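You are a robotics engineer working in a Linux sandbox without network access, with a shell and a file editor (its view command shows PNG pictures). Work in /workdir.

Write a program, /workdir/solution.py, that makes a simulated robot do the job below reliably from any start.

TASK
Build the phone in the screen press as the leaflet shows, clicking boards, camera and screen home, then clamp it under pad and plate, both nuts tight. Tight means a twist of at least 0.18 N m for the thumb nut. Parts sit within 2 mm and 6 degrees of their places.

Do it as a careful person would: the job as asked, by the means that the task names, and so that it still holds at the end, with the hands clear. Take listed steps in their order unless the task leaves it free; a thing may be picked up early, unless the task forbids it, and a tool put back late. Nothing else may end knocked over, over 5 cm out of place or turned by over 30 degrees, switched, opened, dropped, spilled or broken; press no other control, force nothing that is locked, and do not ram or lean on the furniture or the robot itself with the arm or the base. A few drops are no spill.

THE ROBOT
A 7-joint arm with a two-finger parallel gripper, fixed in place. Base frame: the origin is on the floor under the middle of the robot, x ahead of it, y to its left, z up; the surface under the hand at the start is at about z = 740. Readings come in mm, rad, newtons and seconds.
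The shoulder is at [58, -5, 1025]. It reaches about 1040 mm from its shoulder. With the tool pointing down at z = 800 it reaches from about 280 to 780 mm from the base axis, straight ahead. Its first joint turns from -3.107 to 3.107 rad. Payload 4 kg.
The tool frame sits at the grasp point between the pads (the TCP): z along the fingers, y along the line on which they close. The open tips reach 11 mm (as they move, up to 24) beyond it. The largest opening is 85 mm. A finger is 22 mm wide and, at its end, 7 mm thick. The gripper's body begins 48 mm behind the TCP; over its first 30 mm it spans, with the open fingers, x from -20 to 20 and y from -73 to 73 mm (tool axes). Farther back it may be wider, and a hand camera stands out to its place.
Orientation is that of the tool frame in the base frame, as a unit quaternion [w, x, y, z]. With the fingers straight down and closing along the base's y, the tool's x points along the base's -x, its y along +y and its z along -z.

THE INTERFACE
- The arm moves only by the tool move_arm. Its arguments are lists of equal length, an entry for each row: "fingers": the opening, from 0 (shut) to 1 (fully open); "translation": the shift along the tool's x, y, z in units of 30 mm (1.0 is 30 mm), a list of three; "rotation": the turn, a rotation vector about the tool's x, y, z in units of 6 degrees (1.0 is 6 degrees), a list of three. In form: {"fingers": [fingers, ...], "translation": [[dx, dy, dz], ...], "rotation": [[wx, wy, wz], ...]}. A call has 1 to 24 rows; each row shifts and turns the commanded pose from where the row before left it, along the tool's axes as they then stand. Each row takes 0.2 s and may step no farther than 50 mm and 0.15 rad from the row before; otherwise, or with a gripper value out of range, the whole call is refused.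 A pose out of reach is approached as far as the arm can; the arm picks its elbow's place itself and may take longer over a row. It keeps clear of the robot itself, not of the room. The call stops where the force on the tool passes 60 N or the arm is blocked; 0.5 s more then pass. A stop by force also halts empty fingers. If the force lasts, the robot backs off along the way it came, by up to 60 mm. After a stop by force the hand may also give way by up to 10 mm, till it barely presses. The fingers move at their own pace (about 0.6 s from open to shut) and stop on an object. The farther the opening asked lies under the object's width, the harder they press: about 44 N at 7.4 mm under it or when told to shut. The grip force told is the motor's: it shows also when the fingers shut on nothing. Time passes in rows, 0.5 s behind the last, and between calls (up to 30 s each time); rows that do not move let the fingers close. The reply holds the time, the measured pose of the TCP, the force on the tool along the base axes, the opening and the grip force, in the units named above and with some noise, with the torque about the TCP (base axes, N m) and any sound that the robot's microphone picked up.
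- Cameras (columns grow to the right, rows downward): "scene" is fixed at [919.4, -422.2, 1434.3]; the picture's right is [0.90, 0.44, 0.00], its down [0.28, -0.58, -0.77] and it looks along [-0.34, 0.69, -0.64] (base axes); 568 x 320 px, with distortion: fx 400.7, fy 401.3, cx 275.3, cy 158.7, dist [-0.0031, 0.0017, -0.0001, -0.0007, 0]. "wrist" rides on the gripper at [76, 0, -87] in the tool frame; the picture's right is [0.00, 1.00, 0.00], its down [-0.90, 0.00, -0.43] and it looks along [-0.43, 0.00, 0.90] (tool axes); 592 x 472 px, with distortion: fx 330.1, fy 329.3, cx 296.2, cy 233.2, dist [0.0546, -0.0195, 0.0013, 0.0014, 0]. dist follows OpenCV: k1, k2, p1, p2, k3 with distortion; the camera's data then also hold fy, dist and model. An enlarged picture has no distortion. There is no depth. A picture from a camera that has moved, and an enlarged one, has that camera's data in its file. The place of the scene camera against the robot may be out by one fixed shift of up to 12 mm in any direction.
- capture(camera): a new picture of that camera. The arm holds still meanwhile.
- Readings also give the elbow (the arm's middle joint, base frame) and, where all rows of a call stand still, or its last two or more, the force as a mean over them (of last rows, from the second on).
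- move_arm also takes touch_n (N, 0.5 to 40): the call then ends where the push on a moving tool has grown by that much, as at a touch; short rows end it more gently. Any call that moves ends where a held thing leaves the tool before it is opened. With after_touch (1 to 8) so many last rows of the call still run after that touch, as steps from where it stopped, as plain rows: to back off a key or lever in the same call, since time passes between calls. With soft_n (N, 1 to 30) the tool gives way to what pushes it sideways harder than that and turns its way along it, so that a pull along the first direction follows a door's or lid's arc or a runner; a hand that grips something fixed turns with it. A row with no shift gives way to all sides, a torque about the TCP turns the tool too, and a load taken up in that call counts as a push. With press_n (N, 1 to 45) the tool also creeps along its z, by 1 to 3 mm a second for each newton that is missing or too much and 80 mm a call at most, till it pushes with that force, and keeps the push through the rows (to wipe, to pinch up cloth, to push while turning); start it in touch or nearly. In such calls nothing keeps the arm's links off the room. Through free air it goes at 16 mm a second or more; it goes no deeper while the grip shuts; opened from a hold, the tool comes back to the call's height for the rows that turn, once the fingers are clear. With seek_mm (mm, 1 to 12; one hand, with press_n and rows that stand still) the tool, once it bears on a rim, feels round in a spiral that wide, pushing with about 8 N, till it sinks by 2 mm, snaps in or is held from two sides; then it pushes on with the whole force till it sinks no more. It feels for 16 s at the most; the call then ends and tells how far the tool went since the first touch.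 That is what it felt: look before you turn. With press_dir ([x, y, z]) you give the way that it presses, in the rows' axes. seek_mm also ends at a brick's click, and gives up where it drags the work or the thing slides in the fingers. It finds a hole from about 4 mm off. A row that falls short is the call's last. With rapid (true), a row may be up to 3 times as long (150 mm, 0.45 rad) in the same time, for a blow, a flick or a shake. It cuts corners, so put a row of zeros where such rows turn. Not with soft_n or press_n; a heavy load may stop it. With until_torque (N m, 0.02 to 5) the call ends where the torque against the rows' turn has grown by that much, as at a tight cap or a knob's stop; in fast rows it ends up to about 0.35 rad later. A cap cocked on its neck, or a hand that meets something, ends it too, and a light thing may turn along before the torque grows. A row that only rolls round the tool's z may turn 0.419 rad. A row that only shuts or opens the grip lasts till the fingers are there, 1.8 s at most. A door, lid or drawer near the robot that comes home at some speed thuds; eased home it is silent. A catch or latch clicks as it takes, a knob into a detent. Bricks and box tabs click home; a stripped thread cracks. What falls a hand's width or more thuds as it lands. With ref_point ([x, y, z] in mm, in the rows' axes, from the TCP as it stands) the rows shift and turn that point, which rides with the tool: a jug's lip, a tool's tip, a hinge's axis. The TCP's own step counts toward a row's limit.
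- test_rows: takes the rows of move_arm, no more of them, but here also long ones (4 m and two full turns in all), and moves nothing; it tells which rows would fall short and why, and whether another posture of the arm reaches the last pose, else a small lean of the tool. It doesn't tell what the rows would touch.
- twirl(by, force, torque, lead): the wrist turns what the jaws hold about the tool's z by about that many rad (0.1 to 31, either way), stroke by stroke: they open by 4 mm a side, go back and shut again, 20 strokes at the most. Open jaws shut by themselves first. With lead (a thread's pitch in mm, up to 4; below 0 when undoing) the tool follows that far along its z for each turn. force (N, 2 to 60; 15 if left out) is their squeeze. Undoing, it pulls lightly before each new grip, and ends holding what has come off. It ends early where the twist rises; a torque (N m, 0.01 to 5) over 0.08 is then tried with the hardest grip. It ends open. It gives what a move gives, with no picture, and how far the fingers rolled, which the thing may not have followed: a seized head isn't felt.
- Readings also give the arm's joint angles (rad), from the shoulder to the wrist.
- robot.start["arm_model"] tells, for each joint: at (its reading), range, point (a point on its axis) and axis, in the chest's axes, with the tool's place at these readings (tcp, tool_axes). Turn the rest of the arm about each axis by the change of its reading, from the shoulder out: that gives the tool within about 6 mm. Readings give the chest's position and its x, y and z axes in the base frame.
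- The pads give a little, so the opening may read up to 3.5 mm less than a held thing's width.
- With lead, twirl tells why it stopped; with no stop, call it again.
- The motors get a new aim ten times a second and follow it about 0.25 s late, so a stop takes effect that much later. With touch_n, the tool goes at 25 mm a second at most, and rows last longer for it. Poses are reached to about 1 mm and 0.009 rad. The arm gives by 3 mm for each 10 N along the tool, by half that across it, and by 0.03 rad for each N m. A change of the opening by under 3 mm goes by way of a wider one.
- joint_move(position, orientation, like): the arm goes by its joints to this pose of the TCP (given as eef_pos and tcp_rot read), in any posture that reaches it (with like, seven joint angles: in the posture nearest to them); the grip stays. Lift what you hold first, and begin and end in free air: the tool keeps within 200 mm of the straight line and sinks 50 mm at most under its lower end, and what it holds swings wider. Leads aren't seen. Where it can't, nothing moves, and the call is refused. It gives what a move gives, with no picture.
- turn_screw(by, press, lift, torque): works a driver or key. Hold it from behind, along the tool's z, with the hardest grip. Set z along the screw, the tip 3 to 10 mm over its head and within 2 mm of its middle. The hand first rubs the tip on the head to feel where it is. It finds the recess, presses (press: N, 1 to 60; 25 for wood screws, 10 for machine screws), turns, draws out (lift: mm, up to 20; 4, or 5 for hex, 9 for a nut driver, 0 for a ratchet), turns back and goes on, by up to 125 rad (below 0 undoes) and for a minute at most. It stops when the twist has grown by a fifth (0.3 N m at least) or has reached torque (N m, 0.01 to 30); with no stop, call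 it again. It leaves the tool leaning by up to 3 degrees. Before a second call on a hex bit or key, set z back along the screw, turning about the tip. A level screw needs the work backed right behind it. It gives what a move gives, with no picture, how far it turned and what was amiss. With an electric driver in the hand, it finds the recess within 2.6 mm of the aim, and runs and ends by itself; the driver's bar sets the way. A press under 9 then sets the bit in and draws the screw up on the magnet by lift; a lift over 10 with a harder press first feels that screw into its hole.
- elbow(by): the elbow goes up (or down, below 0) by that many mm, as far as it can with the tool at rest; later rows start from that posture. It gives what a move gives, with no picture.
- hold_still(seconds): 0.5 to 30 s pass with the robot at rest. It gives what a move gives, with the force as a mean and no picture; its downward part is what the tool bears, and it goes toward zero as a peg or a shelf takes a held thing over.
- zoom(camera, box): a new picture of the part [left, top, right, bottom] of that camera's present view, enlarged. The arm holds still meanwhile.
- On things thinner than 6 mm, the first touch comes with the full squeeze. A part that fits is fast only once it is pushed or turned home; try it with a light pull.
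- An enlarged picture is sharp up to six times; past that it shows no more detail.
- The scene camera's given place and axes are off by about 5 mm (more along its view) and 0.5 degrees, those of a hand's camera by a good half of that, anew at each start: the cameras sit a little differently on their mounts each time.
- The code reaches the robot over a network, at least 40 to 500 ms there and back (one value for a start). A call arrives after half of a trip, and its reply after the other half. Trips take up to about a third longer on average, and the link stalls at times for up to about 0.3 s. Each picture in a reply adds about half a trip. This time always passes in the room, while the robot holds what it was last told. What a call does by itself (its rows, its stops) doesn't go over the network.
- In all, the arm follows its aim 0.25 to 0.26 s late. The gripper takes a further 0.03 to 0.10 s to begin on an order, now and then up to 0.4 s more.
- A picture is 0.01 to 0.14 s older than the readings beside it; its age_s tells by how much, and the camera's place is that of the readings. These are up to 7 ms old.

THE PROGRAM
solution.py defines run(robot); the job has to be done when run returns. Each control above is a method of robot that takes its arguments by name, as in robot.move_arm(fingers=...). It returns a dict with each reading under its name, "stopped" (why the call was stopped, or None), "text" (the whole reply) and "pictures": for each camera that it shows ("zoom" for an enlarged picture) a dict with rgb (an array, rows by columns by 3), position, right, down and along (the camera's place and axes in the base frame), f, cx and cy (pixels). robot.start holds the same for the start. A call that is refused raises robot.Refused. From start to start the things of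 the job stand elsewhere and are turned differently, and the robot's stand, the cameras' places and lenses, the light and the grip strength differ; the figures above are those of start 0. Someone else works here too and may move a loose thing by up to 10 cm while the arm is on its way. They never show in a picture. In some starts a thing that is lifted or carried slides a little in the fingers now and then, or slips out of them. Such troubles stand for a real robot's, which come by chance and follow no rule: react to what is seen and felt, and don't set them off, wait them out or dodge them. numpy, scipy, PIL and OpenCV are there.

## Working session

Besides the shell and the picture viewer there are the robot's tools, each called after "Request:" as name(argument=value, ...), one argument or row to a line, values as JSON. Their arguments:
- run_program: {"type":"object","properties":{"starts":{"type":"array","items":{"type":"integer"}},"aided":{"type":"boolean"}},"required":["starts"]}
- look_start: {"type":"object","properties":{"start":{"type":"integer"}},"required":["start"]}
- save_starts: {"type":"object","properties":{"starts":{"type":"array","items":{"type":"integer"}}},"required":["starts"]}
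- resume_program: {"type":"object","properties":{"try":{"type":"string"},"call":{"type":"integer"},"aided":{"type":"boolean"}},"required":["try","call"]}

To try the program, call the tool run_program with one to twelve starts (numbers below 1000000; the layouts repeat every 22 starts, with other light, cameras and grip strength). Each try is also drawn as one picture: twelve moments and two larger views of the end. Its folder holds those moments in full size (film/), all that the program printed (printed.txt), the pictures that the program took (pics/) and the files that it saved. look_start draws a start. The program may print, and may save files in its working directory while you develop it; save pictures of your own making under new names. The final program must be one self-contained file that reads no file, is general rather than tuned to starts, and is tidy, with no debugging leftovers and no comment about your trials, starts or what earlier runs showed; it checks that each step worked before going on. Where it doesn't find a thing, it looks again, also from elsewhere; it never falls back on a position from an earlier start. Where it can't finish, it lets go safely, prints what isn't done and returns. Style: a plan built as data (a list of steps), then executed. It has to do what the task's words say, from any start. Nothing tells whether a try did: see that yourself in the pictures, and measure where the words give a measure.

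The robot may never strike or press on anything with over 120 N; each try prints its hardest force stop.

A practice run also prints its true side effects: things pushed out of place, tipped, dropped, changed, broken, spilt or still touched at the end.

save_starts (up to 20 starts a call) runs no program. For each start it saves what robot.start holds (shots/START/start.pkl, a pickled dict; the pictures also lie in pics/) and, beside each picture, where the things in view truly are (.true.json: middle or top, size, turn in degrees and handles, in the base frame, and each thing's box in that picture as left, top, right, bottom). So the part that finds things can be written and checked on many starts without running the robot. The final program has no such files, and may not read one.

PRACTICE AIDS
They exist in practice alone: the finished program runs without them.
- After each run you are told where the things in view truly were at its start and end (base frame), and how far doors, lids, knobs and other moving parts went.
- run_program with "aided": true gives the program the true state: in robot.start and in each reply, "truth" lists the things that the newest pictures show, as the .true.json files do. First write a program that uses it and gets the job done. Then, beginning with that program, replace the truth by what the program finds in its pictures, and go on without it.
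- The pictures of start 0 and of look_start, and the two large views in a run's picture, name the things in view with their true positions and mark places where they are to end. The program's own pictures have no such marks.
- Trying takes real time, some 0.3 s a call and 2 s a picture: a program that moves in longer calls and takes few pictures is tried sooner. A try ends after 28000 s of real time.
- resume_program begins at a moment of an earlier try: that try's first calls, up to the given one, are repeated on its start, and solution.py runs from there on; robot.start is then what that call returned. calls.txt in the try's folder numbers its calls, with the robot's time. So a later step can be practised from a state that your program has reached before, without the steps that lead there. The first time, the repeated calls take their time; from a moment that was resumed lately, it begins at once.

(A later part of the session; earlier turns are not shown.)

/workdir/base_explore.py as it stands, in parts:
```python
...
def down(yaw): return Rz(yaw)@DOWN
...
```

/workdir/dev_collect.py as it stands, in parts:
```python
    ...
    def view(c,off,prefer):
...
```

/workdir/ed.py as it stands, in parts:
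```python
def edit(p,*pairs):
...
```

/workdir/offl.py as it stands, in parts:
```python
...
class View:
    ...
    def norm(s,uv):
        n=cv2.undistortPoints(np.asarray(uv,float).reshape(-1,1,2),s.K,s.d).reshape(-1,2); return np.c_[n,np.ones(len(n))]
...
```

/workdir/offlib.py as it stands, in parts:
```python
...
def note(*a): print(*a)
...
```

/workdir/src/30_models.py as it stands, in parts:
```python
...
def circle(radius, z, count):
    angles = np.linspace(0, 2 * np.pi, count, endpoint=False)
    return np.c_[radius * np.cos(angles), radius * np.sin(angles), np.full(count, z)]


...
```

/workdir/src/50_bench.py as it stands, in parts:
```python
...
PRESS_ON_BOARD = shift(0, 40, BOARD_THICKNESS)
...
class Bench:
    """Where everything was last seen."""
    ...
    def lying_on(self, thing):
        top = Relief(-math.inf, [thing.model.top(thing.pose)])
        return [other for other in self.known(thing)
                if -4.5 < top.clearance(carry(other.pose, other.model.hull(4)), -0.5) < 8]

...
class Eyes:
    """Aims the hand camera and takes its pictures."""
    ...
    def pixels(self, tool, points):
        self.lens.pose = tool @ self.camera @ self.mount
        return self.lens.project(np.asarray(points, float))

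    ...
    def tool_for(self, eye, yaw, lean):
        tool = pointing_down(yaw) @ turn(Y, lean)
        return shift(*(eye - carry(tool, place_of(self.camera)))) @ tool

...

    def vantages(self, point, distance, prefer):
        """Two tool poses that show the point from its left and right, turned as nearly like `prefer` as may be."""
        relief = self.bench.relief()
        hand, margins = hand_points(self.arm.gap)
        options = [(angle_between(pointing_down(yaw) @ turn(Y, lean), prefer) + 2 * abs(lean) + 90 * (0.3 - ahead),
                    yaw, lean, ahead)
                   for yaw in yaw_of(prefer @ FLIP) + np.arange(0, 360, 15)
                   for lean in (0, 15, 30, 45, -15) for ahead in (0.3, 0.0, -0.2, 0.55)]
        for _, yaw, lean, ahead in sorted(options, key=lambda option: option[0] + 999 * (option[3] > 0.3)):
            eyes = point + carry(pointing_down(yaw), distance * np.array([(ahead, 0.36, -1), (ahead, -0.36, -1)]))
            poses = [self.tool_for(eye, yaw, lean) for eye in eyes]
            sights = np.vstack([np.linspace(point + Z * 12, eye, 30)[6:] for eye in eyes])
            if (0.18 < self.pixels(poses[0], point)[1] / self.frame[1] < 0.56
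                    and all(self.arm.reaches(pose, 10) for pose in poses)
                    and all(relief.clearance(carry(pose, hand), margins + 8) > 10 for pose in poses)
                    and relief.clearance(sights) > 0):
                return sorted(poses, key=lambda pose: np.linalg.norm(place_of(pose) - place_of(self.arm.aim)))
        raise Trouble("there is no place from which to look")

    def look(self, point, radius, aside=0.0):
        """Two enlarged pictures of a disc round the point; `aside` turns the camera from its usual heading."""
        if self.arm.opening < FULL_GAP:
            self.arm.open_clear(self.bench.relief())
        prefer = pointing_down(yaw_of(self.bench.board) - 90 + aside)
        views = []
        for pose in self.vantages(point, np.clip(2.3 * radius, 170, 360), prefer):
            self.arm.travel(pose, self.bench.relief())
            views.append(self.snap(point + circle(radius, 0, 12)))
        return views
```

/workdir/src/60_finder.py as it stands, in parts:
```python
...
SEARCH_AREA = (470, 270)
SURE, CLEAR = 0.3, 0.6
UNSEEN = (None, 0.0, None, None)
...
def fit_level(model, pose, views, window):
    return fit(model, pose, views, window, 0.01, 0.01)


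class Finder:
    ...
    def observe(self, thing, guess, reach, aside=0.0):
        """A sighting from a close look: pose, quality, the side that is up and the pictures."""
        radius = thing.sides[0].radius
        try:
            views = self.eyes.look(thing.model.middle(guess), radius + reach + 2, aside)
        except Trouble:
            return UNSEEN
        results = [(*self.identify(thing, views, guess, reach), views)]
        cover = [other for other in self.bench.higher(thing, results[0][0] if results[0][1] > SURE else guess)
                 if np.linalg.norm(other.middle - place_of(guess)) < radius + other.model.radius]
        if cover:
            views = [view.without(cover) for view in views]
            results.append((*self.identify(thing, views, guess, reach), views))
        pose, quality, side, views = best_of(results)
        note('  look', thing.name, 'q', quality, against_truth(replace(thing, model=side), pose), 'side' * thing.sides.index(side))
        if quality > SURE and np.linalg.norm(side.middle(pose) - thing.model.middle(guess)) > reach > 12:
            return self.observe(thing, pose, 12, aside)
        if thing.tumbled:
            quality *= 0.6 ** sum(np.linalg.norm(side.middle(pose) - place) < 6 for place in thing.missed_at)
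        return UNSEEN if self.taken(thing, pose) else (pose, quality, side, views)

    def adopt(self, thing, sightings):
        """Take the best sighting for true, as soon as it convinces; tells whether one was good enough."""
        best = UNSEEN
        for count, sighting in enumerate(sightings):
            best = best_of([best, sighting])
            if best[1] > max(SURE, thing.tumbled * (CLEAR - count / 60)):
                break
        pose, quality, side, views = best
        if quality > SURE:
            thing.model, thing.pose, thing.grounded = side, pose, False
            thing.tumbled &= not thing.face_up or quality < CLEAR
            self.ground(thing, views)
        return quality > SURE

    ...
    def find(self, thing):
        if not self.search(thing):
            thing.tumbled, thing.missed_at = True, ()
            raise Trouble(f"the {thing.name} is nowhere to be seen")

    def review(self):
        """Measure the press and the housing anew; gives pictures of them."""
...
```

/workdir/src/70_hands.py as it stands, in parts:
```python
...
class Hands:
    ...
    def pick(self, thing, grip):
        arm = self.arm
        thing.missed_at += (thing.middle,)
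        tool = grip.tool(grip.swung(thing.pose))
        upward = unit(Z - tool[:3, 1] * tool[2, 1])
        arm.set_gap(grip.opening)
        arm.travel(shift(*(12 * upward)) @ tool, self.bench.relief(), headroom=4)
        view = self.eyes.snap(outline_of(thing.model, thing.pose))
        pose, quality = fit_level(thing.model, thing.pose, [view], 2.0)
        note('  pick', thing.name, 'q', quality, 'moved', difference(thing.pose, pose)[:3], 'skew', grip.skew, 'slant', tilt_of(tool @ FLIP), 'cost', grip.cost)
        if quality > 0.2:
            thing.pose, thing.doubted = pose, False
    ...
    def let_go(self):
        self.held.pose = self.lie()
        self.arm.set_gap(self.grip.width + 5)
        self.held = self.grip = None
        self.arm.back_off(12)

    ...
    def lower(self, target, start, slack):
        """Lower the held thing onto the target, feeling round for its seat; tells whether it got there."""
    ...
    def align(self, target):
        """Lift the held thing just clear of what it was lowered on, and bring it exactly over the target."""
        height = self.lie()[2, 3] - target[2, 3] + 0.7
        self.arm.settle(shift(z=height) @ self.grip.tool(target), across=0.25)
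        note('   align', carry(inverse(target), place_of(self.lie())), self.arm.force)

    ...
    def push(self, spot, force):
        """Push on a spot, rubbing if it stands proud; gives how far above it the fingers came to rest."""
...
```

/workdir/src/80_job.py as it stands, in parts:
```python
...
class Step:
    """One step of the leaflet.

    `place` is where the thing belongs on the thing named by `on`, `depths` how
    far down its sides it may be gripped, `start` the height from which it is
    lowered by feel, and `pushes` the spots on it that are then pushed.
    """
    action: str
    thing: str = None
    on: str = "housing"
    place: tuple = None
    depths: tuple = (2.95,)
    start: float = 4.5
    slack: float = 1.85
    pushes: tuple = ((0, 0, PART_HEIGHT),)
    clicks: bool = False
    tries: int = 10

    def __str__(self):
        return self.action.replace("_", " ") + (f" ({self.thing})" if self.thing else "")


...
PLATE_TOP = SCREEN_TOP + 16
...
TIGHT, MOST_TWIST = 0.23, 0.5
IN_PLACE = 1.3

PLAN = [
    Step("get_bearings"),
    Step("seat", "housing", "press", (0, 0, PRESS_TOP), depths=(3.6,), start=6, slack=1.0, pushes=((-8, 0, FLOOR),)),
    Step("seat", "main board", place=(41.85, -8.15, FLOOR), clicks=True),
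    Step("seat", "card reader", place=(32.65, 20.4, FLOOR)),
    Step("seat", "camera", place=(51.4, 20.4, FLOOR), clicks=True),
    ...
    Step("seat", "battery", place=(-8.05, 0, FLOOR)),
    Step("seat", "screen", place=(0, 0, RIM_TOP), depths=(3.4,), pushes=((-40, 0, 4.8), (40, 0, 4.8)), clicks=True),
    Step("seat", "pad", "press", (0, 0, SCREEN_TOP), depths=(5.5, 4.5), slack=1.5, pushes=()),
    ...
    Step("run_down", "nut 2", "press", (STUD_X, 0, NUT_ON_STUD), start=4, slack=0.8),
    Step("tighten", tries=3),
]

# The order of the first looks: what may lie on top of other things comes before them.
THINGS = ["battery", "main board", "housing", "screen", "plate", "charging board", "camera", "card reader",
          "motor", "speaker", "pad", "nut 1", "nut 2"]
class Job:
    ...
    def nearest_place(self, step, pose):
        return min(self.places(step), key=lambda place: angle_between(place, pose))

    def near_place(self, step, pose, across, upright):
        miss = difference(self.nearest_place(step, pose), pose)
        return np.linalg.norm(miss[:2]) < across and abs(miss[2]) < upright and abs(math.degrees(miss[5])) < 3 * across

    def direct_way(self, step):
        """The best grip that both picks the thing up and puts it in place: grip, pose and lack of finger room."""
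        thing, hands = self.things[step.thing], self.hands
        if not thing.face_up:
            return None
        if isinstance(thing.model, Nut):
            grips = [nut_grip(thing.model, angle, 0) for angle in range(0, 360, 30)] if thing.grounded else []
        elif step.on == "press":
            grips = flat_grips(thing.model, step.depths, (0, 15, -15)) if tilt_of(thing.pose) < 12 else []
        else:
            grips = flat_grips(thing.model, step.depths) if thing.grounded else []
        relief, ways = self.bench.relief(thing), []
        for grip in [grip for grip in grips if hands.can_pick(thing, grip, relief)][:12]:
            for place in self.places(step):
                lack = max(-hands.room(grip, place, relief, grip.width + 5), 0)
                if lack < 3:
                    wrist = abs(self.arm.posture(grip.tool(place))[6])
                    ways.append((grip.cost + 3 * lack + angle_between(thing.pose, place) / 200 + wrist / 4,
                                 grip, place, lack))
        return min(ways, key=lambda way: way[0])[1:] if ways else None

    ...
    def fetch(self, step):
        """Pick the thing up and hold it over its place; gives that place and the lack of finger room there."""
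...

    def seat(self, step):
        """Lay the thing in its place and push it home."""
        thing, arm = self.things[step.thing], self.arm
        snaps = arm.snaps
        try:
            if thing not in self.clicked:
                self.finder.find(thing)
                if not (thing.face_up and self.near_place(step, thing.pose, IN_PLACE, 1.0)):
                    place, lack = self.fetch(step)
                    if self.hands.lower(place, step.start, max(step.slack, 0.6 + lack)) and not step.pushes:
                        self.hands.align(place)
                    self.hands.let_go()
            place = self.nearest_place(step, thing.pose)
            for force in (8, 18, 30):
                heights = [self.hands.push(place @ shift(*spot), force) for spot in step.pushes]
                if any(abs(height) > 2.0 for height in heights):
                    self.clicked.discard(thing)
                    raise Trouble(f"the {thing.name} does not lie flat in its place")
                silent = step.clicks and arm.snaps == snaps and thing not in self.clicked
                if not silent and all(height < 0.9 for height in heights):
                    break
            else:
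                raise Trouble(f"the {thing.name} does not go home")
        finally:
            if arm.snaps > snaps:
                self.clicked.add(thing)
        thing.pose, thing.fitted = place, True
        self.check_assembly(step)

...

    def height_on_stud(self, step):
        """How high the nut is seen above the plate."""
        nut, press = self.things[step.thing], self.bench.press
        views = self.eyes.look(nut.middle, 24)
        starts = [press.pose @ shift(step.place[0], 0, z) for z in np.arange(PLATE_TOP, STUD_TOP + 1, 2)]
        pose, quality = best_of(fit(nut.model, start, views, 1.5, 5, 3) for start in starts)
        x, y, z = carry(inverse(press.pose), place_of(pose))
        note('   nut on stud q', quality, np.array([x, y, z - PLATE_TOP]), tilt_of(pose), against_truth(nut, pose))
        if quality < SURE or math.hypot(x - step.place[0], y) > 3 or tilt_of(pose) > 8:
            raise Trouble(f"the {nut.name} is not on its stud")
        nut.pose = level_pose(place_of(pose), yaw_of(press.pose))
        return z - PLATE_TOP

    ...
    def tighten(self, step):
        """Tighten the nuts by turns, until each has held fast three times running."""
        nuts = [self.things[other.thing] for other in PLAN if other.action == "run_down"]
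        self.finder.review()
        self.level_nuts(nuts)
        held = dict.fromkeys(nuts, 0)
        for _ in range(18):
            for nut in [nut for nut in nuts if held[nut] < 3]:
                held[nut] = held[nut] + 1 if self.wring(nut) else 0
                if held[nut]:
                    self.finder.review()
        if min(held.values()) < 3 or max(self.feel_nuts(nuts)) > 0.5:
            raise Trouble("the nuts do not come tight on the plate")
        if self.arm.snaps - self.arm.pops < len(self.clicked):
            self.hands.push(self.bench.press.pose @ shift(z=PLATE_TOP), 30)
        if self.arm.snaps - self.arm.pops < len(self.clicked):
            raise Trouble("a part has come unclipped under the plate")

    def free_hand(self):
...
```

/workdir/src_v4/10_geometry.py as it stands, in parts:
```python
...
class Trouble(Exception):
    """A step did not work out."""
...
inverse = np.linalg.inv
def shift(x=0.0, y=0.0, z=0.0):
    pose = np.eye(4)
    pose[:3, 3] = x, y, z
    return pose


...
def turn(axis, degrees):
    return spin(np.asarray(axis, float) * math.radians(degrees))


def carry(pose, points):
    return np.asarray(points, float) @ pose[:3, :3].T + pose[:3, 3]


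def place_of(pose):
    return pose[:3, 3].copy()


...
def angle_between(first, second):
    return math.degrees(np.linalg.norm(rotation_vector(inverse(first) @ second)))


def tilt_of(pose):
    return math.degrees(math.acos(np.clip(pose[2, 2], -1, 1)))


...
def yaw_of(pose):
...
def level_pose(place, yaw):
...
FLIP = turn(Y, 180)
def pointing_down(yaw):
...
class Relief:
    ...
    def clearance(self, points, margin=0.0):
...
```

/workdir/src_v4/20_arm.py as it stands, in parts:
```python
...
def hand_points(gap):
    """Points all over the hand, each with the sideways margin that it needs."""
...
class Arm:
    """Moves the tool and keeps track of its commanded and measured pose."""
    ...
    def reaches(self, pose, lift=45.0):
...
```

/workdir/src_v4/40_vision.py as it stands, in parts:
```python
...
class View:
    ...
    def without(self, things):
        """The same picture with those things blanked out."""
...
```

```bash
cd /workdir; cp -r src src_v5; cat > /tmp/e1.py <<'EOF'
from ed import edit
edit('src/80_job.py',
 ("    depths: tuple = (2.95,)","    depths: tuple = (3.1,)"),
 ("depths=(3.4,), pushes=((-40, 0, 4.8), (40, 0, 4.8)), clicks=True),","depths=(4.2, 3.4), pushes=((-40, 0, 4.8), (40, 0, 4.8)), clicks=True),"),
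 ("                if lack < 3:","                if lack < 3.2:"),
 ('''    Step("tighten", tries=3),
''','''    Step("tighten", tries=3),
    Step("check_clips", tries=2),
'''),
 (('    def seat(self, step):','    def height_on_stud(self, step):'),'''    def undo(self, step):
        """Mark a step as one that has to be done again."""
        thing = self.things[step.thing]
        thing.fitted = False
        self.clicked.discard(thing)
        self.done.discard(step)

    def push_home(self, step, force):
        """Push on the thing in its place; tells whether it is all the way down."""
        place = self.nearest_place(step, self.things[step.thing].pose)
        heights = [self.hands.push(place @ shift(*spot), force) for spot in step.pushes]
        if any(abs(height) > 2.0 for height in heights):
            self.undo(step)
            raise Trouble(f"the {step.thing} does not lie flat in its place")
        return all(height < 0.9 for height in heights)

    def seat(self, step):
        """Lay the thing in its place and push it home."""
        thing, arm = self.things[step.thing], self.arm
        snaps = arm.snaps
        try:
            if thing not in self.clicked:
                self.finder.find(thing)
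                if not (thing.face_up and self.near_place(step, thing.pose, IN_PLACE, 1.0)):
                    place, lack = self.fetch(step)
                    if self.hands.lower(place, step.start, max(step.slack, 0.6 + lack)) and not step.pushes:
                        self.hands.align(place)
                    self.hands.let_go()
            if not any(self.push_home(step, force) and (not step.clicks or arm.snaps > snaps or thing in self.clicked)
                       for force in PUSHES):
                raise Trouble(f"the {thing.name} does not go home")
        finally:
            if step.clicks and arm.snaps > snaps:
                self.clicked.add(thing)
        thing.pose, thing.fitted = self.nearest_place(step, thing.pose), True
        self.check_assembly(step)
        self.reclip()

    def unclipped(self):
        """Whether a part that clicked home was heard to come loose again."""
        return self.arm.snaps - self.arm.pops < len(self.clicked)

    def reclip(self):
        """Push on the parts that have clicked and still lie open, as long as one of them is loose."""
        for force, step in itertools.product(PUSHES, reversed(PLAN)):
            thing = self.things.get(step.thing)
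            if self.unclipped() and thing in self.clicked and not self.bench.lying_on(thing):
                self.push_home(step, force)

    def still_in_place(self, step, views):
        thing = self.things[step.thing]
        on_top = [other for other in self.bench.lying_on(thing) if other.fitted]
        if any(other.model.radius > 0.8 * thing.model.radius for other in on_top):
            return True
        pose, quality = fit_level(thing.model, thing.pose, [view.without(on_top) for view in views], 2.5)
        note('   check', thing.name, 'q', quality, (inverse(self.nearest_place(step, pose)) @ pose)[:2, 3]) if step not in self.done or quality < 0.3 else None
        if quality > 0.22 and self.near_place(step, pose, IN_PLACE, 1.0):
            thing.pose = pose
            return True
        return bool(on_top) or (thing in self.clicked and not self.unclipped()) or any(
            self.finder.adopt(thing, [self.finder.observe(thing, pose, 5, aside)]) and thing.face_up
            and self.near_place(step, thing.pose, IN_PLACE, 1.5)
            for aside in (0, 60))

    def check_assembly(self, latest):
        """Look at all that shows in the press; a step whose thing is out of place has to be done again."""
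        views = self.finder.review()
        for step in PLAN:
            if step.action == "seat" and (step in self.done or step is latest) and not self.still_in_place(step, views):
                self.undo(step)
        if not self.things[latest.thing].fitted:
            raise Trouble(f"the {latest.thing} is not in its place")

'''),
 ('''        if self.arm.snaps - self.arm.pops < len(self.clicked):
            self.hands.push(self.bench.press.pose @ shift(z=PLATE_TOP), 30)
        if self.arm.snaps - self.arm.pops < len(self.clicked):
            raise Trouble("a part has come unclipped under the plate")
''','''
    def check_clips(self, step):
        """Push on the plate if a clip has let go under it."""
        if self.unclipped():
            self.hands.push(self.bench.press.pose @ shift(z=PLATE_TOP), max(PUSHES))
        if self.unclipped():
            raise Trouble("a part has come unclipped under the plate")
'''),
 ("IN_PLACE = 1.3\n","IN_PLACE = 1.3\nPUSHES = (8, 18, 30)\n"),
)
edit('src/70_hands.py',
 ("        thing.missed_at += (thing.middle,)\n        tool","        if thing.tumbled:\n            thing.missed_at += (thing.middle,)\n        tool"),
)
edit('src/60_finder.py',
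 ('''            if best[1] > max(SURE, thing.tumbled * (CLEAR - count / 60)):
''','''            if best[1] > max(SURE, CLEAR - count / 60 if thing.tumbled or thing.doubted else FAIR - count / 12):
'''),
 ("SURE, CLEAR = 0.3, 0.6","SURE, FAIR, CLEAR = 0.3, 0.45, 0.6"),
)
EOF
PYTHONPATH=. python /tmp/e1.py; cat t_far.py | head -40; cat t_look.py; cat /tmp/true.txt; cat ed.py
```

```text
from offlib import *
class R: start=pickle.load(open('shots/0/start.pkl','rb'))
arm=Arm(R); b=Bench(THINGS); b.board=level_pose((619,244,740),-45); b.press.pose=b.board@PRESS_ON_BOARD; b.leaflet=(shift(9e3),(1,1))
h=Hands(arm,b,None)
import sys
for name in sys.argv[1:]:
    th=b.things[name]; m=th.model
    print(name,'rel yaw 0..90 step 15')
    for r in (800,840,880,920,960,1000,1040):
        row=[]
        for rel in range(0,91,15):
            th.pose=level_pose((r*math.cos(-0.2),r*math.sin(-0.2),740),rel-11.5); relief=b.relief(th)
            if isinstance(m,Nut): row.append('n' if any(h.can_pick(th,g,relief) for g in righting_grips(m,th.pose)+snatching_grips(m,th.pose)) else '-'); continue
            grips=flat_grips(m,(m.size[2]-1.3,3.0,2.5),(0,15,-15,25,-25,35,45))
            if any(h.can_pick(th,g,relief) for g in grips): row.append('g')
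            elif any(h.can_pick(th,g.skewed(s),relief) for s in (12,-12,22,-22,32,-32) for g in grips): row.append('s')
            else: row.append('-')
        print(r,' '.join(row))
    th.pose=None
from offlib import *
import sys
if len(sys.argv)>2: exec(sys.argv[2])
names=sys.argv[1].split(',')
rng=np.random.default_rng(0)
res={}
for run,s,name,paths,cam,mount,gains,t,c in look_cases():
    if names!=['all'] and name not in names or name=='nut': continue
    m=MODELS[name]; vs=[run_view(p,cam,mount,gains) for p in paths]
    zg=760 if name in('pad','plate','housing','screen') or t['centre'][2]<750 else 755
    g=np.array(t['centre'])+np.r_[rng.normal(0,5,2),0]; g[2]=rng.choice([748,753]) if m.radius>16 else 753
    guess=level_pose(g,t['yaw']+rng.normal(0,6))
    pose,q=locate(m,vs,guess,18)
    e=m.middle(pose)-t['centre']; et=tilt_of(pose)-t['tilt']
    res.setdefault(name,[]).append([*e,et,q])
    if np.linalg.norm(e)>2.2 or abs(et)>4 or q<0.45: print('  ',run,s,name,e.round(1),'tilt',round(tilt_of(pose)),t['tilt'],'q',round(q,2))
for n,r in res.items():
    r=np.array(r); print(f"{n:15s}",len(r),'med',np.median(r,axis=0),'mad',np.median(abs(r-np.median(r,axis=0)),axis=0),'qmin',r[:,4].min().round(2))
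def edit(p,*pairs):
    s=open(p).read()
    for a,b in pairs:
        if isinstance(a,tuple):
            i=s.index(a[0]); j=s.index(a[1],i) if a[1] else len(s); s=s[:i]+b+s[j:]
        else:
            assert s.count(a)==1,(p,a,s.count(a)); s=s.replace(a,b)
    open(p,'w').write(s)
```

```bash
cd /workdir; sleep 420; cat /tmp/true.txt; ls /tmp/abs.txt
```

```text
57 charging board 180 side 1 [0.1 0.9 0. ] 8 q 0.47
60 camera 180 side 1 [ 0.1  0.9 -0.2] 8 q 0.83
62 camera 180 side 1 [0.7 1.  0.1] 7 q 0.83
67 motor 18 side 0 [ 4.1 -2.4  2.4] 20 q 0.63
70 battery 6 side 0 [0.8 0.9 0.2] 7 q 0.34
73 main board 180 side 1 [0.8 0.7 1. ] 5 q 0.44
83 card reader 180 side 1 [ 0.6  0.9 -1. ] 8 q 0.57
88 camera 180 side 1 [ 1.1  0.7 -0.4] 9 q 0.78
90 camera 180 side 1 [ 0.3  0.2 -0.3] 9 q 0.62
118 motor 180 side 1 [-0.4 -0.2 -1.1] 11 q 0.67
121 charging board 0 side 0 [ 0.1 -1.  -0.3] 9 q 0.59
177 speaker 18 side 0 [-1.   1.7 -0.3] 37 q 0.64
183 time 5.1 13.408900022506714
/tmp/abs.txt
```

```bash
cd /workdir; ls -la /tmp/R*.pkl; sleep 200; cat /tmp/abs.txt; ps aux | grep t_ident | wc -l; grep -n "other_sides" -A32 src/30_models.py | sed -n 1,60p
```

```text
-rw-r--r-- 1 agent agent 55472 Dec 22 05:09 /tmp/R.pkl
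-rw-r--r-- 1 agent agent 26823 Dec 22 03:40 /tmp/Ra.pkl
-rw-r--r-- 1 agent agent 55392 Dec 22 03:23 /tmp/Rt.pkl
-rw-r--r-- 1 agent agent 55472 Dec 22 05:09 /tmp/Rt2.pkl
4
274:def other_sides(name, colour, stands):
275-    """A part as it looks on its face and, if it can stand so, on its long and on its short edge."""
276-    x, y, z = MODELS[name].size
277-    sizes = [(x, y, z), (x, z, y), (y, z, x)] if stands else [(x, y, z)]
278-    return [Model((a, b, c), [rectangle(a / 2, b / 2 - 0.2 * (c > z), c - 0.4 * (c == z), colour, near_z=near)
279-                              for near in (0, None)], symmetric=True) for a, b, c in sizes]
280-
281-
282-# The parts that are small enough to tumble when they fall.
283:OTHER_SIDES = {name: other_sides(name, colour, stands) for name, colour, stands in [
284-    ("main board", "green", False), ("charging board", "navy", False), ("card reader", "pale", True),
285-    ("camera", "red", True), ("motor", "orange", True), ("speaker", "slate", True)]}
286-
287-
```

```bash
cd /workdir; cat > /tmp/cmp.py <<'EOF'
import pickle,numpy as np
np.set_printoptions(precision=1,suppress=True)
A=pickle.load(open('/tmp/Rt.pkl','rb')); B=pickle.load(open('/tmp/Rt2.pkl','rb'))
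for a,b in zip(A,B):
    if a[2]>60: print(a[0],a[1],a[2],'| old s',a[8],a[3],round(a[4]),round(a[5],2),'| new s',b[8],b[3],round(b[4]),round(b[5],2))
EOF
python /tmp/cmp.py; sleep 100; cat /tmp/abs.txt
```

```text
2 camera 180 | old s 1 [ 0.  -0.6 -0.9] 4 0.96 | new s 1 [-0.  -0.7 -0.8] 2 0.72
3 camera 180 | old s 1 [ 0.2 -0.5 -1.1] 0 1.0 | new s 1 [ 0.2 -0.5 -1.1] 1 0.85
4 camera 180 | old s 1 [ 0.5  0.1 -0.8] 0 0.96 | new s 1 [ 0.5  0.1 -0.7] 3 0.69
5 camera 180 | old s 1 [ 0.5 -0.1 -0.8] 2 0.86 | new s 1 [ 0.5 -0.2 -1. ] 1 0.57
6 card reader 180 | old s 1 [ 0.6  0.2 -0.3] 5 0.8 | new s 1 [ 0.4  0.1 -0.5] 3 0.69
7 card reader 180 | old s 1 [ 0.2  0.2 -1.2] 2 0.92 | new s 1 [ 0.2  0.2 -0.9] 2 0.73
8 card reader 180 | old s 1 [ 0.3 -0.6 -1.1] 1 0.85 | new s 1 [ 0.3 -0.6 -1.1] 1 0.68
9 card reader 180 | old s 1 [ 0.3 -0.3 -1.3] 1 0.91 | new s 1 [ 0.1 -0.3 -1.1] 1 0.75
10 speaker 180 | old s 1 [ 0.1 -0.5 -1. ] 7 0.96 | new s 1 [ 0.  -0.4 -0.5] 5 0.8
11 speaker 180 | old s 1 [ 0.2 -0.6 -0.8] 6 0.96 | new s 1 [ 0.3 -0.4 -0.6] 0 0.92
12 speaker 175 | old s 1 [-0.5 -0.6 -0.7] 4 0.82 | new s 1 [-0.5 -0.5 -0.7] 5 0.69
13 speaker 175 | old s 1 [-0.6 -0.6 -1.1] 5 0.83 | new s 1 [-0.5 -0.5 -1.2] 6 0.68
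16 motor 180 | old s 1 [ 0.2 -0.6 -1.5] 2 0.9 | new s 1 [ 0.3 -0.5 -1.2] 2 0.81
17 motor 180 | old s 1 [ 0.3 -0.4 -1.4] 1 0.92 | new s 1 [ 0.6 -0.5 -1. ] 7 0.72
20 main board 180 | old s 1 [-0.8 -1.  -1.1] 0 0.9 | new s 1 [-0.7 -0.9 -1. ] 1 0.62
21 main board 180 | old s 1 [-0.1 -0.8 -0.5] 1 0.92 | new s 1 [-0.1 -0.9 -0.6] 1 0.73
24 camera 180 | old s 1 [ 0.5 -0.4 -0.6] 2 0.98 | new s 1 [ 0.5 -0.4 -0.1] 6 0.86
25 camera 180 | old s 1 [ 0.5 -0.6 -0.7] 1 0.88 | new s 1 [ 0.5 -0.6 -0.6] 2 0.68
26 camera 90 | old s 3 [-0.6 -1.  -0. ] 1 0.76 | new s 3 [-0.6 -1.  -0. ] 1 0.64
27 camera 90 | old s 3 [-0.  -1.  -0.3] 2 0.84 | new s 3 [-0.  -1.  -0.3] 2 0.78
28 card reader 180 | old s 1 [ 0.5 -0.6 -0.4] 5 0.82 | new s 1 [ 0.4 -0.7 -0.3] 1 0.64
29 card reader 180 | old s 1 [ 0.5 -1.  -1.6] 2 0.9 | new s 1 [ 0.7 -0.6 -0.5] 4 0.7
32 motor 180 | old s 1 [ 0.2 -0.8 -0.5] 2 0.96 | new s 1 [ 0.2 -0.8 -0.5] 1 0.85
33 motor 180 | old s 1 [ 0.5 -1.  -0.6] 1 0.98 | new s 1 [ 0.5 -1.  -0.6] 1 0.96
34 motor 180 | old s 1 [-0.3 -0.8 -0.3] 1 0.92 | new s 1 [-0.3 -0.7 -0.2] 2 0.65
35 motor 180 | old s 1 [-0.  -0.8 -0.6] 1 0.92 | new s 1 [ 0.1 -0.8 -1. ] 6 0.71
36 speaker 180 | old s 1 [ 0.2 -0.2 -0.7] 7 0.93 | new s 1 [ 0.4 -0.4 -0.8] 1 0.87
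37 speaker 180 | old s 1 [ 0.6 -0.8 -1.5] 2 0.95 | new s 1 [ 0.6 -0.7 -1.5] 6 0.62
48 camera 167 | old s 1 [ 0.5 -0.3  0.4] 11 0.97 | new s 1 [ 0.6 -0.3  0.4] 12 0.77
49 camera 167 | old s 1 [-0.1  0.1  1. ] 11 0.95 | new s 1 [ 0.5 -0.2  0.5] 14 0.76
56 charging board 180 | old s 1 [ 0.5  0.5 -1.6] 0 0.91 | new s 1 [ 0.4  0.5 -1.7] 2 0.62
57 charging board 180 | old s 1 [0.3 1.4 0.3] 2 0.81 | new s 1 [0.1 0.9 0. ] 8 0.47
58 charging board 180 | old s 1 [ 0.6  0.2 -0.9] 6 0.81 | new s 1 [0.3 1.6 1.3] 5 0.69
59 camera 180 | old s 1 [ 0.2  0.8 -0.7] 0 1.0 | new s 1 [ 0.3  0.8 -0.6] 1 0.92
60 camera 180 | old s 1 [ 0.   0.8 -0.6] 1 0.97 | new s 1 [ 0.1  0.9 -0.2] 8 0.83
61 camera 180 | old s 1 [0.8 1.7 1. ] 14 0.91 | new s 1 [1.1 1.  0.3] 6 0.72
62 camera 180 | old s 0 [12.   5.3  4.2] 49 0.53 | new s 1 [0.7 1.  0.1] 7 0.83
63 card reader 180 | old s 1 [0.6 2.6 1.5] 6 0.81 | new s 1 [ 0.2  0.7 -1. ] 4 0.71
64 card reader 180 | old s 1 [ 0.2  0.9 -1.9] 0 0.91 | new s 1 [ 0.2  0.8 -1.6] 5 0.58
71 main board 180 | old s 1 [ 0.3  0.1 -0.9] 2 0.94 | new s 1 [ 0.3  0.1 -0.7] 2 0.77
72 main board 180 | old s 1 [ 0.2  0.2 -0.6] 3 0.84 | new s 1 [0.6 0.9 0.5] 3 0.58
73 main board 180 | old s 1 [-1.7  0.7  0.3] 1 0.8 | new s 1 [0.8 0.7 1. ] 5 0.44
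74 main board 180 | old s 1 [ 1.1  0.3 -0.6] 2 0.87 | new s 1 [ 1.2  0.4 -0.9] 3 0.6
75 motor 180 | old s 1 [ 0.6  0.4 -0.4] 1 0.99 | new s 1 [ 0.6  0.3 -0.3] 2 0.83
76 motor 180 | old s 1 [-0.   0.4 -1.6] 2 0.92 | new s 1 [ 0.   0.  -1.7] 0 0.68
77 motor 180 | old s 1 [ 1.1  0.3 -0.4] 1 0.97 | new s 1 [ 1.1  0.3 -0.4] 1 0.99
78 motor 180 | old s 1 [ 0.7  0.2 -0.4] 1 0.96 | new s 1 [ 0.7  0.2 -0.4] 1 0.81
79 speaker 180 | old s 1 [ 0.2  0.5 -0.7] 1 0.98 | new s 1 [ 0.2  0.6 -0.7] 1 1.03
80 speaker 180 | old s 1 [ 0.3  0.7 -0.8] 1 0.94 | new s 1 [ 0.3  0.8 -0.7] 2 0.77
81 speaker 180 | old s 1 [ 0.3  0.4 -1.1] 5 0.94 | new s 1 [ 0.4  0.5 -0.7] 1 0.81
82 speaker 180 | old s 1 [ 0.3  0.4 -0.5] 0 0.89 | new s 1 [ 0.3  0.5 -0.4] 0 0.8
83 card reader 180 | old s 1 [ 0.4  0.7 -1.3] 7 0.82 | new s 1 [ 0.6  0.9 -1. ] 8 0.57
84 card reader 180 | old s 1 [ 0.4  1.1 -1.7] 2 0.88 | new s 1 [ 0.4  1.1 -1.2] 4 0.55
85 card reader 180 | old s 1 [3.1 2.3 2.3] 5 0.85 | new s 1 [ 0.8  0.5 -1.2] 3 0.59
86 card reader 180 | old s 1 [ 0.9  0.4 -2. ] 1 0.92 | new s 1 [ 1.1  0.8 -0.8] 2 0.69
87 camera 180 | old s 1 [ 1.1  0.3 -1. ] 0 1.0 | new s 1 [ 1.1  0.3 -0.9] 1 0.91
88 camera 180 | old s 1 [ 1.   0.6 -0.8] 0 1.0 | new s 1 [ 1.1  0.7 -0.4] 9 0.78
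89 camera 180 | old s 1 [ 0.5  0.2 -0.5] 3 0.9 | new s 1 [ 0.4  0.1 -0.4] 3 0.7
90 camera 180 | old s 1 [ 0.5  0.1 -0.7] 1 0.96 | new s 1 [ 0.3  0.2 -0.3] 9 0.62
97 speaker 180 | old s 1 [-0.3  0.1  0.5] 5 0.89 | new s 1 [-0.3 -0.8 -0.5] 2 0.88
98 speaker 180 | old s 1 [ 0.  -0.8 -0.9] 1 0.88 | new s 1 [ 0.  -0.8 -1. ] 0 0.76
99 speaker 180 | old s 1 [-0.2 -0.8 -1.1] 0 0.99 | new s 1 [-0.2 -0.8 -1. ] 1 0.89
100 speaker 180 | old s 1 [ 0.2 -0.7 -0.5] 0 0.98 | new s 1 [ 0.3 -0.7 -0.6] 0 1.01
101 card reader 180 | old s 1 [-0.1 -1.  -0.9] 1 0.9 | new s 1 [-0.1 -0.9 -0.7] 3 0.75
102 card reader 180 | old s 1 [ 0.  -1.1 -1.9] 2 0.88 | new s 1 [-0.  -1.1 -1.4] 5 0.66
105 charging board 180 | old s 1 [-1.2 -0.7 -1.5] 2 0.94 | new s 1 [-0.9 -0.2 -1.4] 2 0.64
106 charging board 180 | old s 1 [-0.7 -0.9 -1.9] 1 0.93 | new s 1 [-0.9  0.  -0. ] 7 0.58
109 motor 180 | old s 1 [-0.7 -1.  -0.6] 3 0.95 | new s 1 [-0.8 -0.9 -0.8] 6 0.92
110 motor 180 | old s 1 [-0.8 -1.  -2. ] 3 0.8 | new s 1 [-0.5 -0.8 -0.8] 0 0.72
113 card reader 180 | old s 1 [ 0.  -0.2 -1. ] 2 0.89 | new s 1 [ 0.5 -0.3 -0.5] 6 0.52
114 card reader 180 | old s 1 [ 0.7 -0.7 -1.8] 1 0.85 | new s 1 [ 0.1 -0.6 -1.8] 4 0.54
115 card reader 180 | old s 1 [-0.1 -0.6 -1.5] 4 0.85 | new s 1 [-0.1 -0.6 -1.2] 3 0.7
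116 card reader 180 | old s 1 [ 0.2 -0.4 -2.3] 1 0.91 | new s 1 [-0.1 -0.6 -1.3] 4 0.58
117 motor 180 | old s 1 [ 0.5 -0.2  0. ] 6 0.86 | new s 1 [ 0.1 -0.3 -0.4] 0 0.76
118 motor 180 | old s 1 [-0.4 -0.3 -1.7] 4 0.89 | new s 1 [-0.4 -0.2 -1.1] 11 0.67
119 motor 177 | old s 1 [ 0.8 -0.1  2.1] 5 0.93 | new s 1 [-0.1  0.1  0.3] 5 0.71
120 motor 177 | old s 1 [ 0.  -0.4 -0.2] 4 0.98 | new s 1 [-0.1 -0.3 -0.3] 1 0.69
123 speaker 180 | old s 1 [ 0.1 -0.9 -0.9] 1 0.98 | new s 1 [ 0.1 -0.9 -0.9] 1 0.96
124 speaker 180 | old s 1 [ 0.2 -0.8 -0.5] 1 0.96 | new s 1 [ 0.2 -0.7 -0.4] 2 0.77
125 speaker 180 | old s 1 [-0.2 -0.7 -0.6] 2 0.96 | new s 1 [-0.1 -0.7 -0.6] 1 1.0
126 speaker 180 | old s 1 [ 0.1 -0.7 -0.7] 3 0.94 | new s 1 [-0.  -0.7 -0.7] 2 0.76
139 card reader 180 | old s 1 [-0.3 -0.2 -1. ] 5 0.96 | new s 1 [-0.3 -0.1 -0.8] 3 0.77
140 card reader 180 | old s 1 [-0.3  0.5 -0.6] 1 0.9 | new s 1 [-0.2  0.2 -0.6] 4 0.52
143 camera 90 | old s 3 [-0.8 -0.7  0.6] 1 0.8 | new s 3 [-0.8 -0.7  0.6] 1 0.7
144 camera 90 | old s 3 [-0.6 -0.4 -0. ] 2 0.81 | new s 3 [-0.6 -0.4 -0. ] 2 0.73
147 main board 180 | old s 1 [ 0.2  0.4 -1.4] 1 0.92 | new s 1 [ 0.   0.5 -1.4] 1 0.51
148 main board 180 | old s 1 [ 0.3  0.5 -0.6] 0 0.97 | new s 1 [ 0.2  0.3 -0.4] 2 0.75
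153 card reader 180 | old s 1 [ 0.1  0.9 -0.5] 7 0.84 | new s 1 [-0.2  1.5  0.2] 2 0.6
154 card reader 180 | old s 1 [-0.   0.6 -1.8] 1 0.84 | new s 1 [-0.1  0.4 -1.7] 3 0.53
155 card reader 180 | old s 1 [ 0.3 -0.  -0.8] 2 0.86 | new s 1 [0.1 0.9 0.9] 4 0.68
156 card reader 180 | old s 1 [ 0.2 -0.2 -2.2] 4 0.91 | new s 1 [ 0.3 -0.4 -2.2] 2 0.62
159 motor 180 | old s 1 [ 0.2  0.3 -0.2] 4 0.89 | new s 1 [ 0.2  0.4 -0. ] 3 0.72
160 motor 180 | old s 1 [ 0.1  0.2 -1. ] 2 0.99 | new s 1 [ 0.1  0.3 -0.8] 4 0.87
161 motor 163 | old s 1 [ 0.4  0.7 -0.6] 18 0.8 | new s 1 [-0.2  0.4 -1.5] 17 0.68
162 motor 163 | old s 1 [ 0.6  0.9 -0.2] 13 0.89 | new s 1 [ 0.6  0.8 -0.2] 17 0.75
165 main board 180 | old s 1 [ 0.7  0.2 -0.6] 1 0.94 | new s 1 [ 0.7 -0.1 -0.5] 2 0.81
166 main board 180 | old s 1 [ 0.5  0.1 -0.9] 0 0.98 | new s 1 [ 0.3 -0.3 -0.7] 4 0.64
171 motor 180 | old s 1 [ 0.2  0.4 -0.2] 1 0.97 | new s 1 [ 0.1  0.4 -0.3] 0 0.86
172 motor 180 | old s 1 [-0.4 -0.1 -1.8] 3 0.95 | new s 1 [-0.4 -0.  -1.6] 1 0.73
119 charging board side 0 29 q 0.34
48 charging board side 0 21 q 0.28
174 charging board side 0 4 q 0.33
47 charging board side 0 43 q 0.39
133 charging board side 0 10 q 0.4
122 card reader side 3 28 q 0.26
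14 card reader side 0 3 q 0.38
34 card reader side 0 7 q 0.45
67 card reader side 2 23 q 0.32
134 card reader side 2 11 q 0.32
133 card reader side 1 2 q 0.37
17 card reader side 1 20 q 0.45
141 camera side 0 62 q 0.32
15 motor side 0 17 q 0.48
27 speaker side 0 58 q 0.27
61 speaker side 0 57 q 0.49
119 speaker side 0 49 q 0.28
45 speaker side 2 30 q 0.52
168 battery side 0 54 q 0.31
1 battery side 0 15 q 0.34
112 battery side 0 37 q 0.33
53 screen side 0 35 q 0.29
70 screen side 0 43 q 0.3
0 screen side 0 6 q 0.53
112 screen side 0 37 q 0.29
73 screen side 0 51 q 0.48
52 screen side 0 21 q 0.55
69 screen side 0 45 q 0.27
129 screen side 0 20 q 0.57
88 time 10.0 16.576720476150513
```

```bash
cd /workdir; cat > /tmp/e2.py <<'EOF'
from ed import edit
edit('src/50_bench.py',
 (('    def vantages(self, point, distance, prefer):','    def look(self'),'''    def vantages(self, point, radius, prefer):
        """Two tool poses that show a disc from its left and right, turned as nearly like `prefer` as may be."""
        options = []
        for lean, ahead in itertools.product((0, 15, 30, 45, -15), (0.3, 0.0, -0.2, 0.55)):
            offsets = np.clip(2.3 * radius, 170, 360) * np.array([(ahead, 0.36, -1), (ahead, -0.36, -1)])
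            tool = self.tool_for(carry(FLIP, offsets[0]), 0, lean)
            middle, *rim = self.pixels(tool, [(0, 0, 0), *circle(radius, 0, 12)])[:, 1] / self.frame[1]
            cost = 2 * abs(lean) + 90 * (0.3 - ahead) + 999 * (ahead > 0.3) + 600 * max(-min(rim), 0)
            options += [(cost + angle_between(pointing_down(yaw) @ turn(Y, lean), prefer), yaw, lean, offsets)
                        for yaw in yaw_of(prefer @ FLIP) + np.arange(0, 360, 15) if 0.18 < middle < 0.56]
        relief = self.bench.relief()
        hand, margins = hand_points(self.arm.gap)
        for _, yaw, lean, offsets in sorted(options, key=lambda option: option[0]):
            eyes = point + carry(pointing_down(yaw), offsets)
            poses = [self.tool_for(eye, yaw, lean) for eye in eyes]
            sights = np.vstack([np.linspace(point + Z * 12, eye, 30)[6:] for eye in eyes])
            if (all(self.arm.reaches(pose, 10) for pose in poses)
                    and all(relief.clearance(carry(pose, hand), margins + 8) > 10 for pose in poses)
                    and relief.clearance(sights) > 0):
                return sorted(poses, key=lambda pose: np.linalg.norm(place_of(pose) - place_of(self.arm.aim)))
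        raise Trouble("there is no place from which to look")

'''),
 ("self.vantages(point, np.clip(2.3 * radius, 170, 360), prefer)","self.vantages(point, radius, prefer)"),
)
EOF
PYTHONPATH=. python /tmp/e2.py; ./build.sh; cat > t_van.py <<'EOF'
from offlib import *
class R: start=pickle.load(open('shots/0/start.pkl','rb'))
arm=Arm(R); b=Bench(THINGS); b.board=level_pose((619,244,740),-45); b.press.pose=b.board@PRESS_ON_BOARD; b.leaflet=(shift(9e3),(1,1))
e=Eyes(R,arm,b)
for radius in (30,60,80,100,135,200):
    print('radius',radius)
    for lean in (0,15,30,45,-15):
        row=[]
        for ahead in (0.3,0,-0.2,0.55):
            off=np.clip(2.3*radius,170,360)*np.array([ahead,0.36,-1]); tool=e.tool_for(carry(FLIP,off),0,lean)
            m,*rim=e.pixels(tool,[(0,0,0),*circle(radius,0,12)])[:,1]/e.frame[1]
            row.append(f"{'*' if .18<m<.56 else ' '}{m:5.2f}[{min(rim):5.2f},{max(rim):4.2f}]")
        print('  ',lean,*row)
prefer=pointing_down(-135)
for radius in (30,100,200):
  for r in (500,700,800,850,900,950,1000):
    p=np.array([r*math.cos(-0.1),r*math.sin(-0.1),745])
    try:
        v=e.vantages(p,radius,prefer); m,*rim=e.pixels(v[0],[p,*(p+circle(radius,0,12))])[:,1]/e.frame[1]
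        print(radius,r,'yaw',round(yaw_of(v[0]@FLIP)),'lean',round(tilt_of(v[0]@FLIP)),round(m,2),round(min(rim),2))
    except Trouble as t: print(radius,r,t)
EOF
python t_van.py
```

```text
2368 solution.py
radius 30
   0 * 0.39[ 0.26,0.49]   0.16[-0.02,0.30]  -0.04[-0.26,0.14] * 0.53[ 0.43,0.62]
   15   0.57[ 0.45,0.68] * 0.36[ 0.23,0.49] * 0.21[ 0.06,0.35]   0.73[ 0.62,0.83]
   30   0.77[ 0.64,0.91] * 0.55[ 0.43,0.68] * 0.41[ 0.29,0.53]   0.97[ 0.83,1.11]
   45   1.02[ 0.85,1.22]   0.74[ 0.61,0.90]   0.60[ 0.48,0.73]   1.31[ 1.10,1.55]
   -15 * 0.18[ 0.02,0.31]  -0.12[-0.38,0.08]  -0.42[-0.80,-0.15] * 0.35[ 0.24,0.44]
radius 60
   0 * 0.39[ 0.11,0.59]   0.16[-0.22,0.42]  -0.04[-0.51,0.28] * 0.53[ 0.31,0.70]
   15   0.57[ 0.33,0.79] * 0.36[ 0.09,0.60] * 0.21[-0.10,0.47]   0.73[ 0.50,0.93]
   30   0.77[ 0.51,1.05] * 0.55[ 0.31,0.81] * 0.41[ 0.17,0.66]   0.97[ 0.69,1.26]
   45   1.02[ 0.70,1.44]   0.74[ 0.50,1.08]   0.60[ 0.38,0.88]   1.31[ 0.92,1.83]
   -15 * 0.18[-0.19,0.40]  -0.12[-0.74,0.22]  -0.42[-1.40,0.05] * 0.35[ 0.09,0.51]
radius 80
   0 * 0.39[ 0.03,0.63]   0.16[-0.33,0.47]  -0.04[-0.64,0.34] * 0.53[ 0.25,0.74]
   15   0.57[ 0.26,0.84] * 0.36[ 0.01,0.66] * 0.21[-0.17,0.53]   0.73[ 0.45,0.98]
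   30   0.77[ 0.46,1.12] * 0.55[ 0.25,0.87] * 0.41[ 0.12,0.72]   0.97[ 0.63,1.33]
   45   1.02[ 0.64,1.56]   0.74[ 0.45,1.17]   0.60[ 0.33,0.95]   1.31[ 0.84,1.98]
   -15 * 0.18[-0.31,0.44]  -0.12[-0.97,0.28]  -0.42[-1.82,0.13] * 0.35[ 0.01,0.54]
radius 100
   0 * 0.39[ 0.03,0.63]   0.16[-0.33,0.47]  -0.04[-0.64,0.34] * 0.53[ 0.25,0.74]
   15   0.57[ 0.26,0.84] * 0.36[ 0.01,0.66] * 0.21[-0.17,0.53]   0.73[ 0.45,0.98]
   30   0.77[ 0.46,1.12] * 0.55[ 0.25,0.87] * 0.41[ 0.12,0.72]   0.97[ 0.63,1.33]
   45   1.02[ 0.64,1.56]   0.74[ 0.45,1.17]   0.60[ 0.33,0.95]   1.31[ 0.84,1.98]
   -15 * 0.18[-0.31,0.44]  -0.12[-0.97,0.28]  -0.42[-1.82,0.13] * 0.35[ 0.01,0.54]
radius 135
   0 * 0.39[ 0.03,0.63]   0.16[-0.33,0.47]  -0.04[-0.64,0.34] * 0.53[ 0.25,0.74]
   15   0.57[ 0.26,0.84] * 0.36[ 0.01,0.66] * 0.21[-0.17,0.53]   0.73[ 0.45,0.98]
   30   0.77[ 0.46,1.12] * 0.55[ 0.25,0.87] * 0.41[ 0.12,0.72]   0.97[ 0.63,1.33]
   45   1.02[ 0.64,1.56]   0.74[ 0.45,1.17]   0.60[ 0.33,0.95]   1.31[ 0.84,1.98]
   -15 * 0.18[-0.31,0.44]  -0.12[-0.97,0.28]  -0.42[-1.82,0.13] * 0.35[ 0.01,0.54]
radius 200
   0 * 0.39[-0.10,0.68]   0.16[-0.51,0.54]  -0.04[-0.88,0.42] * 0.53[ 0.15,0.79]
   15   0.57[ 0.17,0.91] * 0.36[-0.10,0.73] * 0.21[-0.29,0.61]   0.73[ 0.36,1.04]
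   30   0.77[ 0.37,1.22] * 0.55[ 0.17,0.97] * 0.41[ 0.04,0.81]   0.97[ 0.55,1.43]
   45   1.02[ 0.56,1.75]   0.74[ 0.38,1.32]   0.60[ 0.27,1.08]   1.31[ 0.74,2.23]
   -15 * 0.18[-0.52,0.49]  -0.12[-1.42,0.35]  -0.42[-2.72,0.22] * 0.35[-0.13,0.58]
30 500 yaw -135 lean 0 0.39 0.26
30 700 yaw -135 lean 0 0.39 0.26
30 800 yaw -135 lean 15 0.36 0.23
30 850 yaw -165 lean 15 0.36 0.23
30 900 yaw 180 lean 15 0.36 0.23
30 950 yaw 180 lean 30 0.55 0.43
30 1000 there is no place from which to look
100 500 yaw -135 lean 0 0.39 0.04
100 700 yaw -135 lean 0 0.39 0.04
100 800 yaw -150 lean 15 0.36 0.01
100 850 yaw -165 lean 15 0.36 0.02
100 900 yaw -165 lean 30 0.55 0.26
100 950 yaw 180 lean 30 0.41 0.12
100 1000 there is no place from which to look
200 500 yaw -135 lean 0 0.39 -0.09
200 700 yaw -135 lean 30 0.55 0.18
200 800 yaw -165 lean 30 0.55 0.18
200 850 yaw 180 lean 30 0.55 0.17
200 900 yaw -165 lean 30 0.41 0.05
200 950 yaw 180 lean 30 0.41 0.04
200 1000 there is no place from which to look
```

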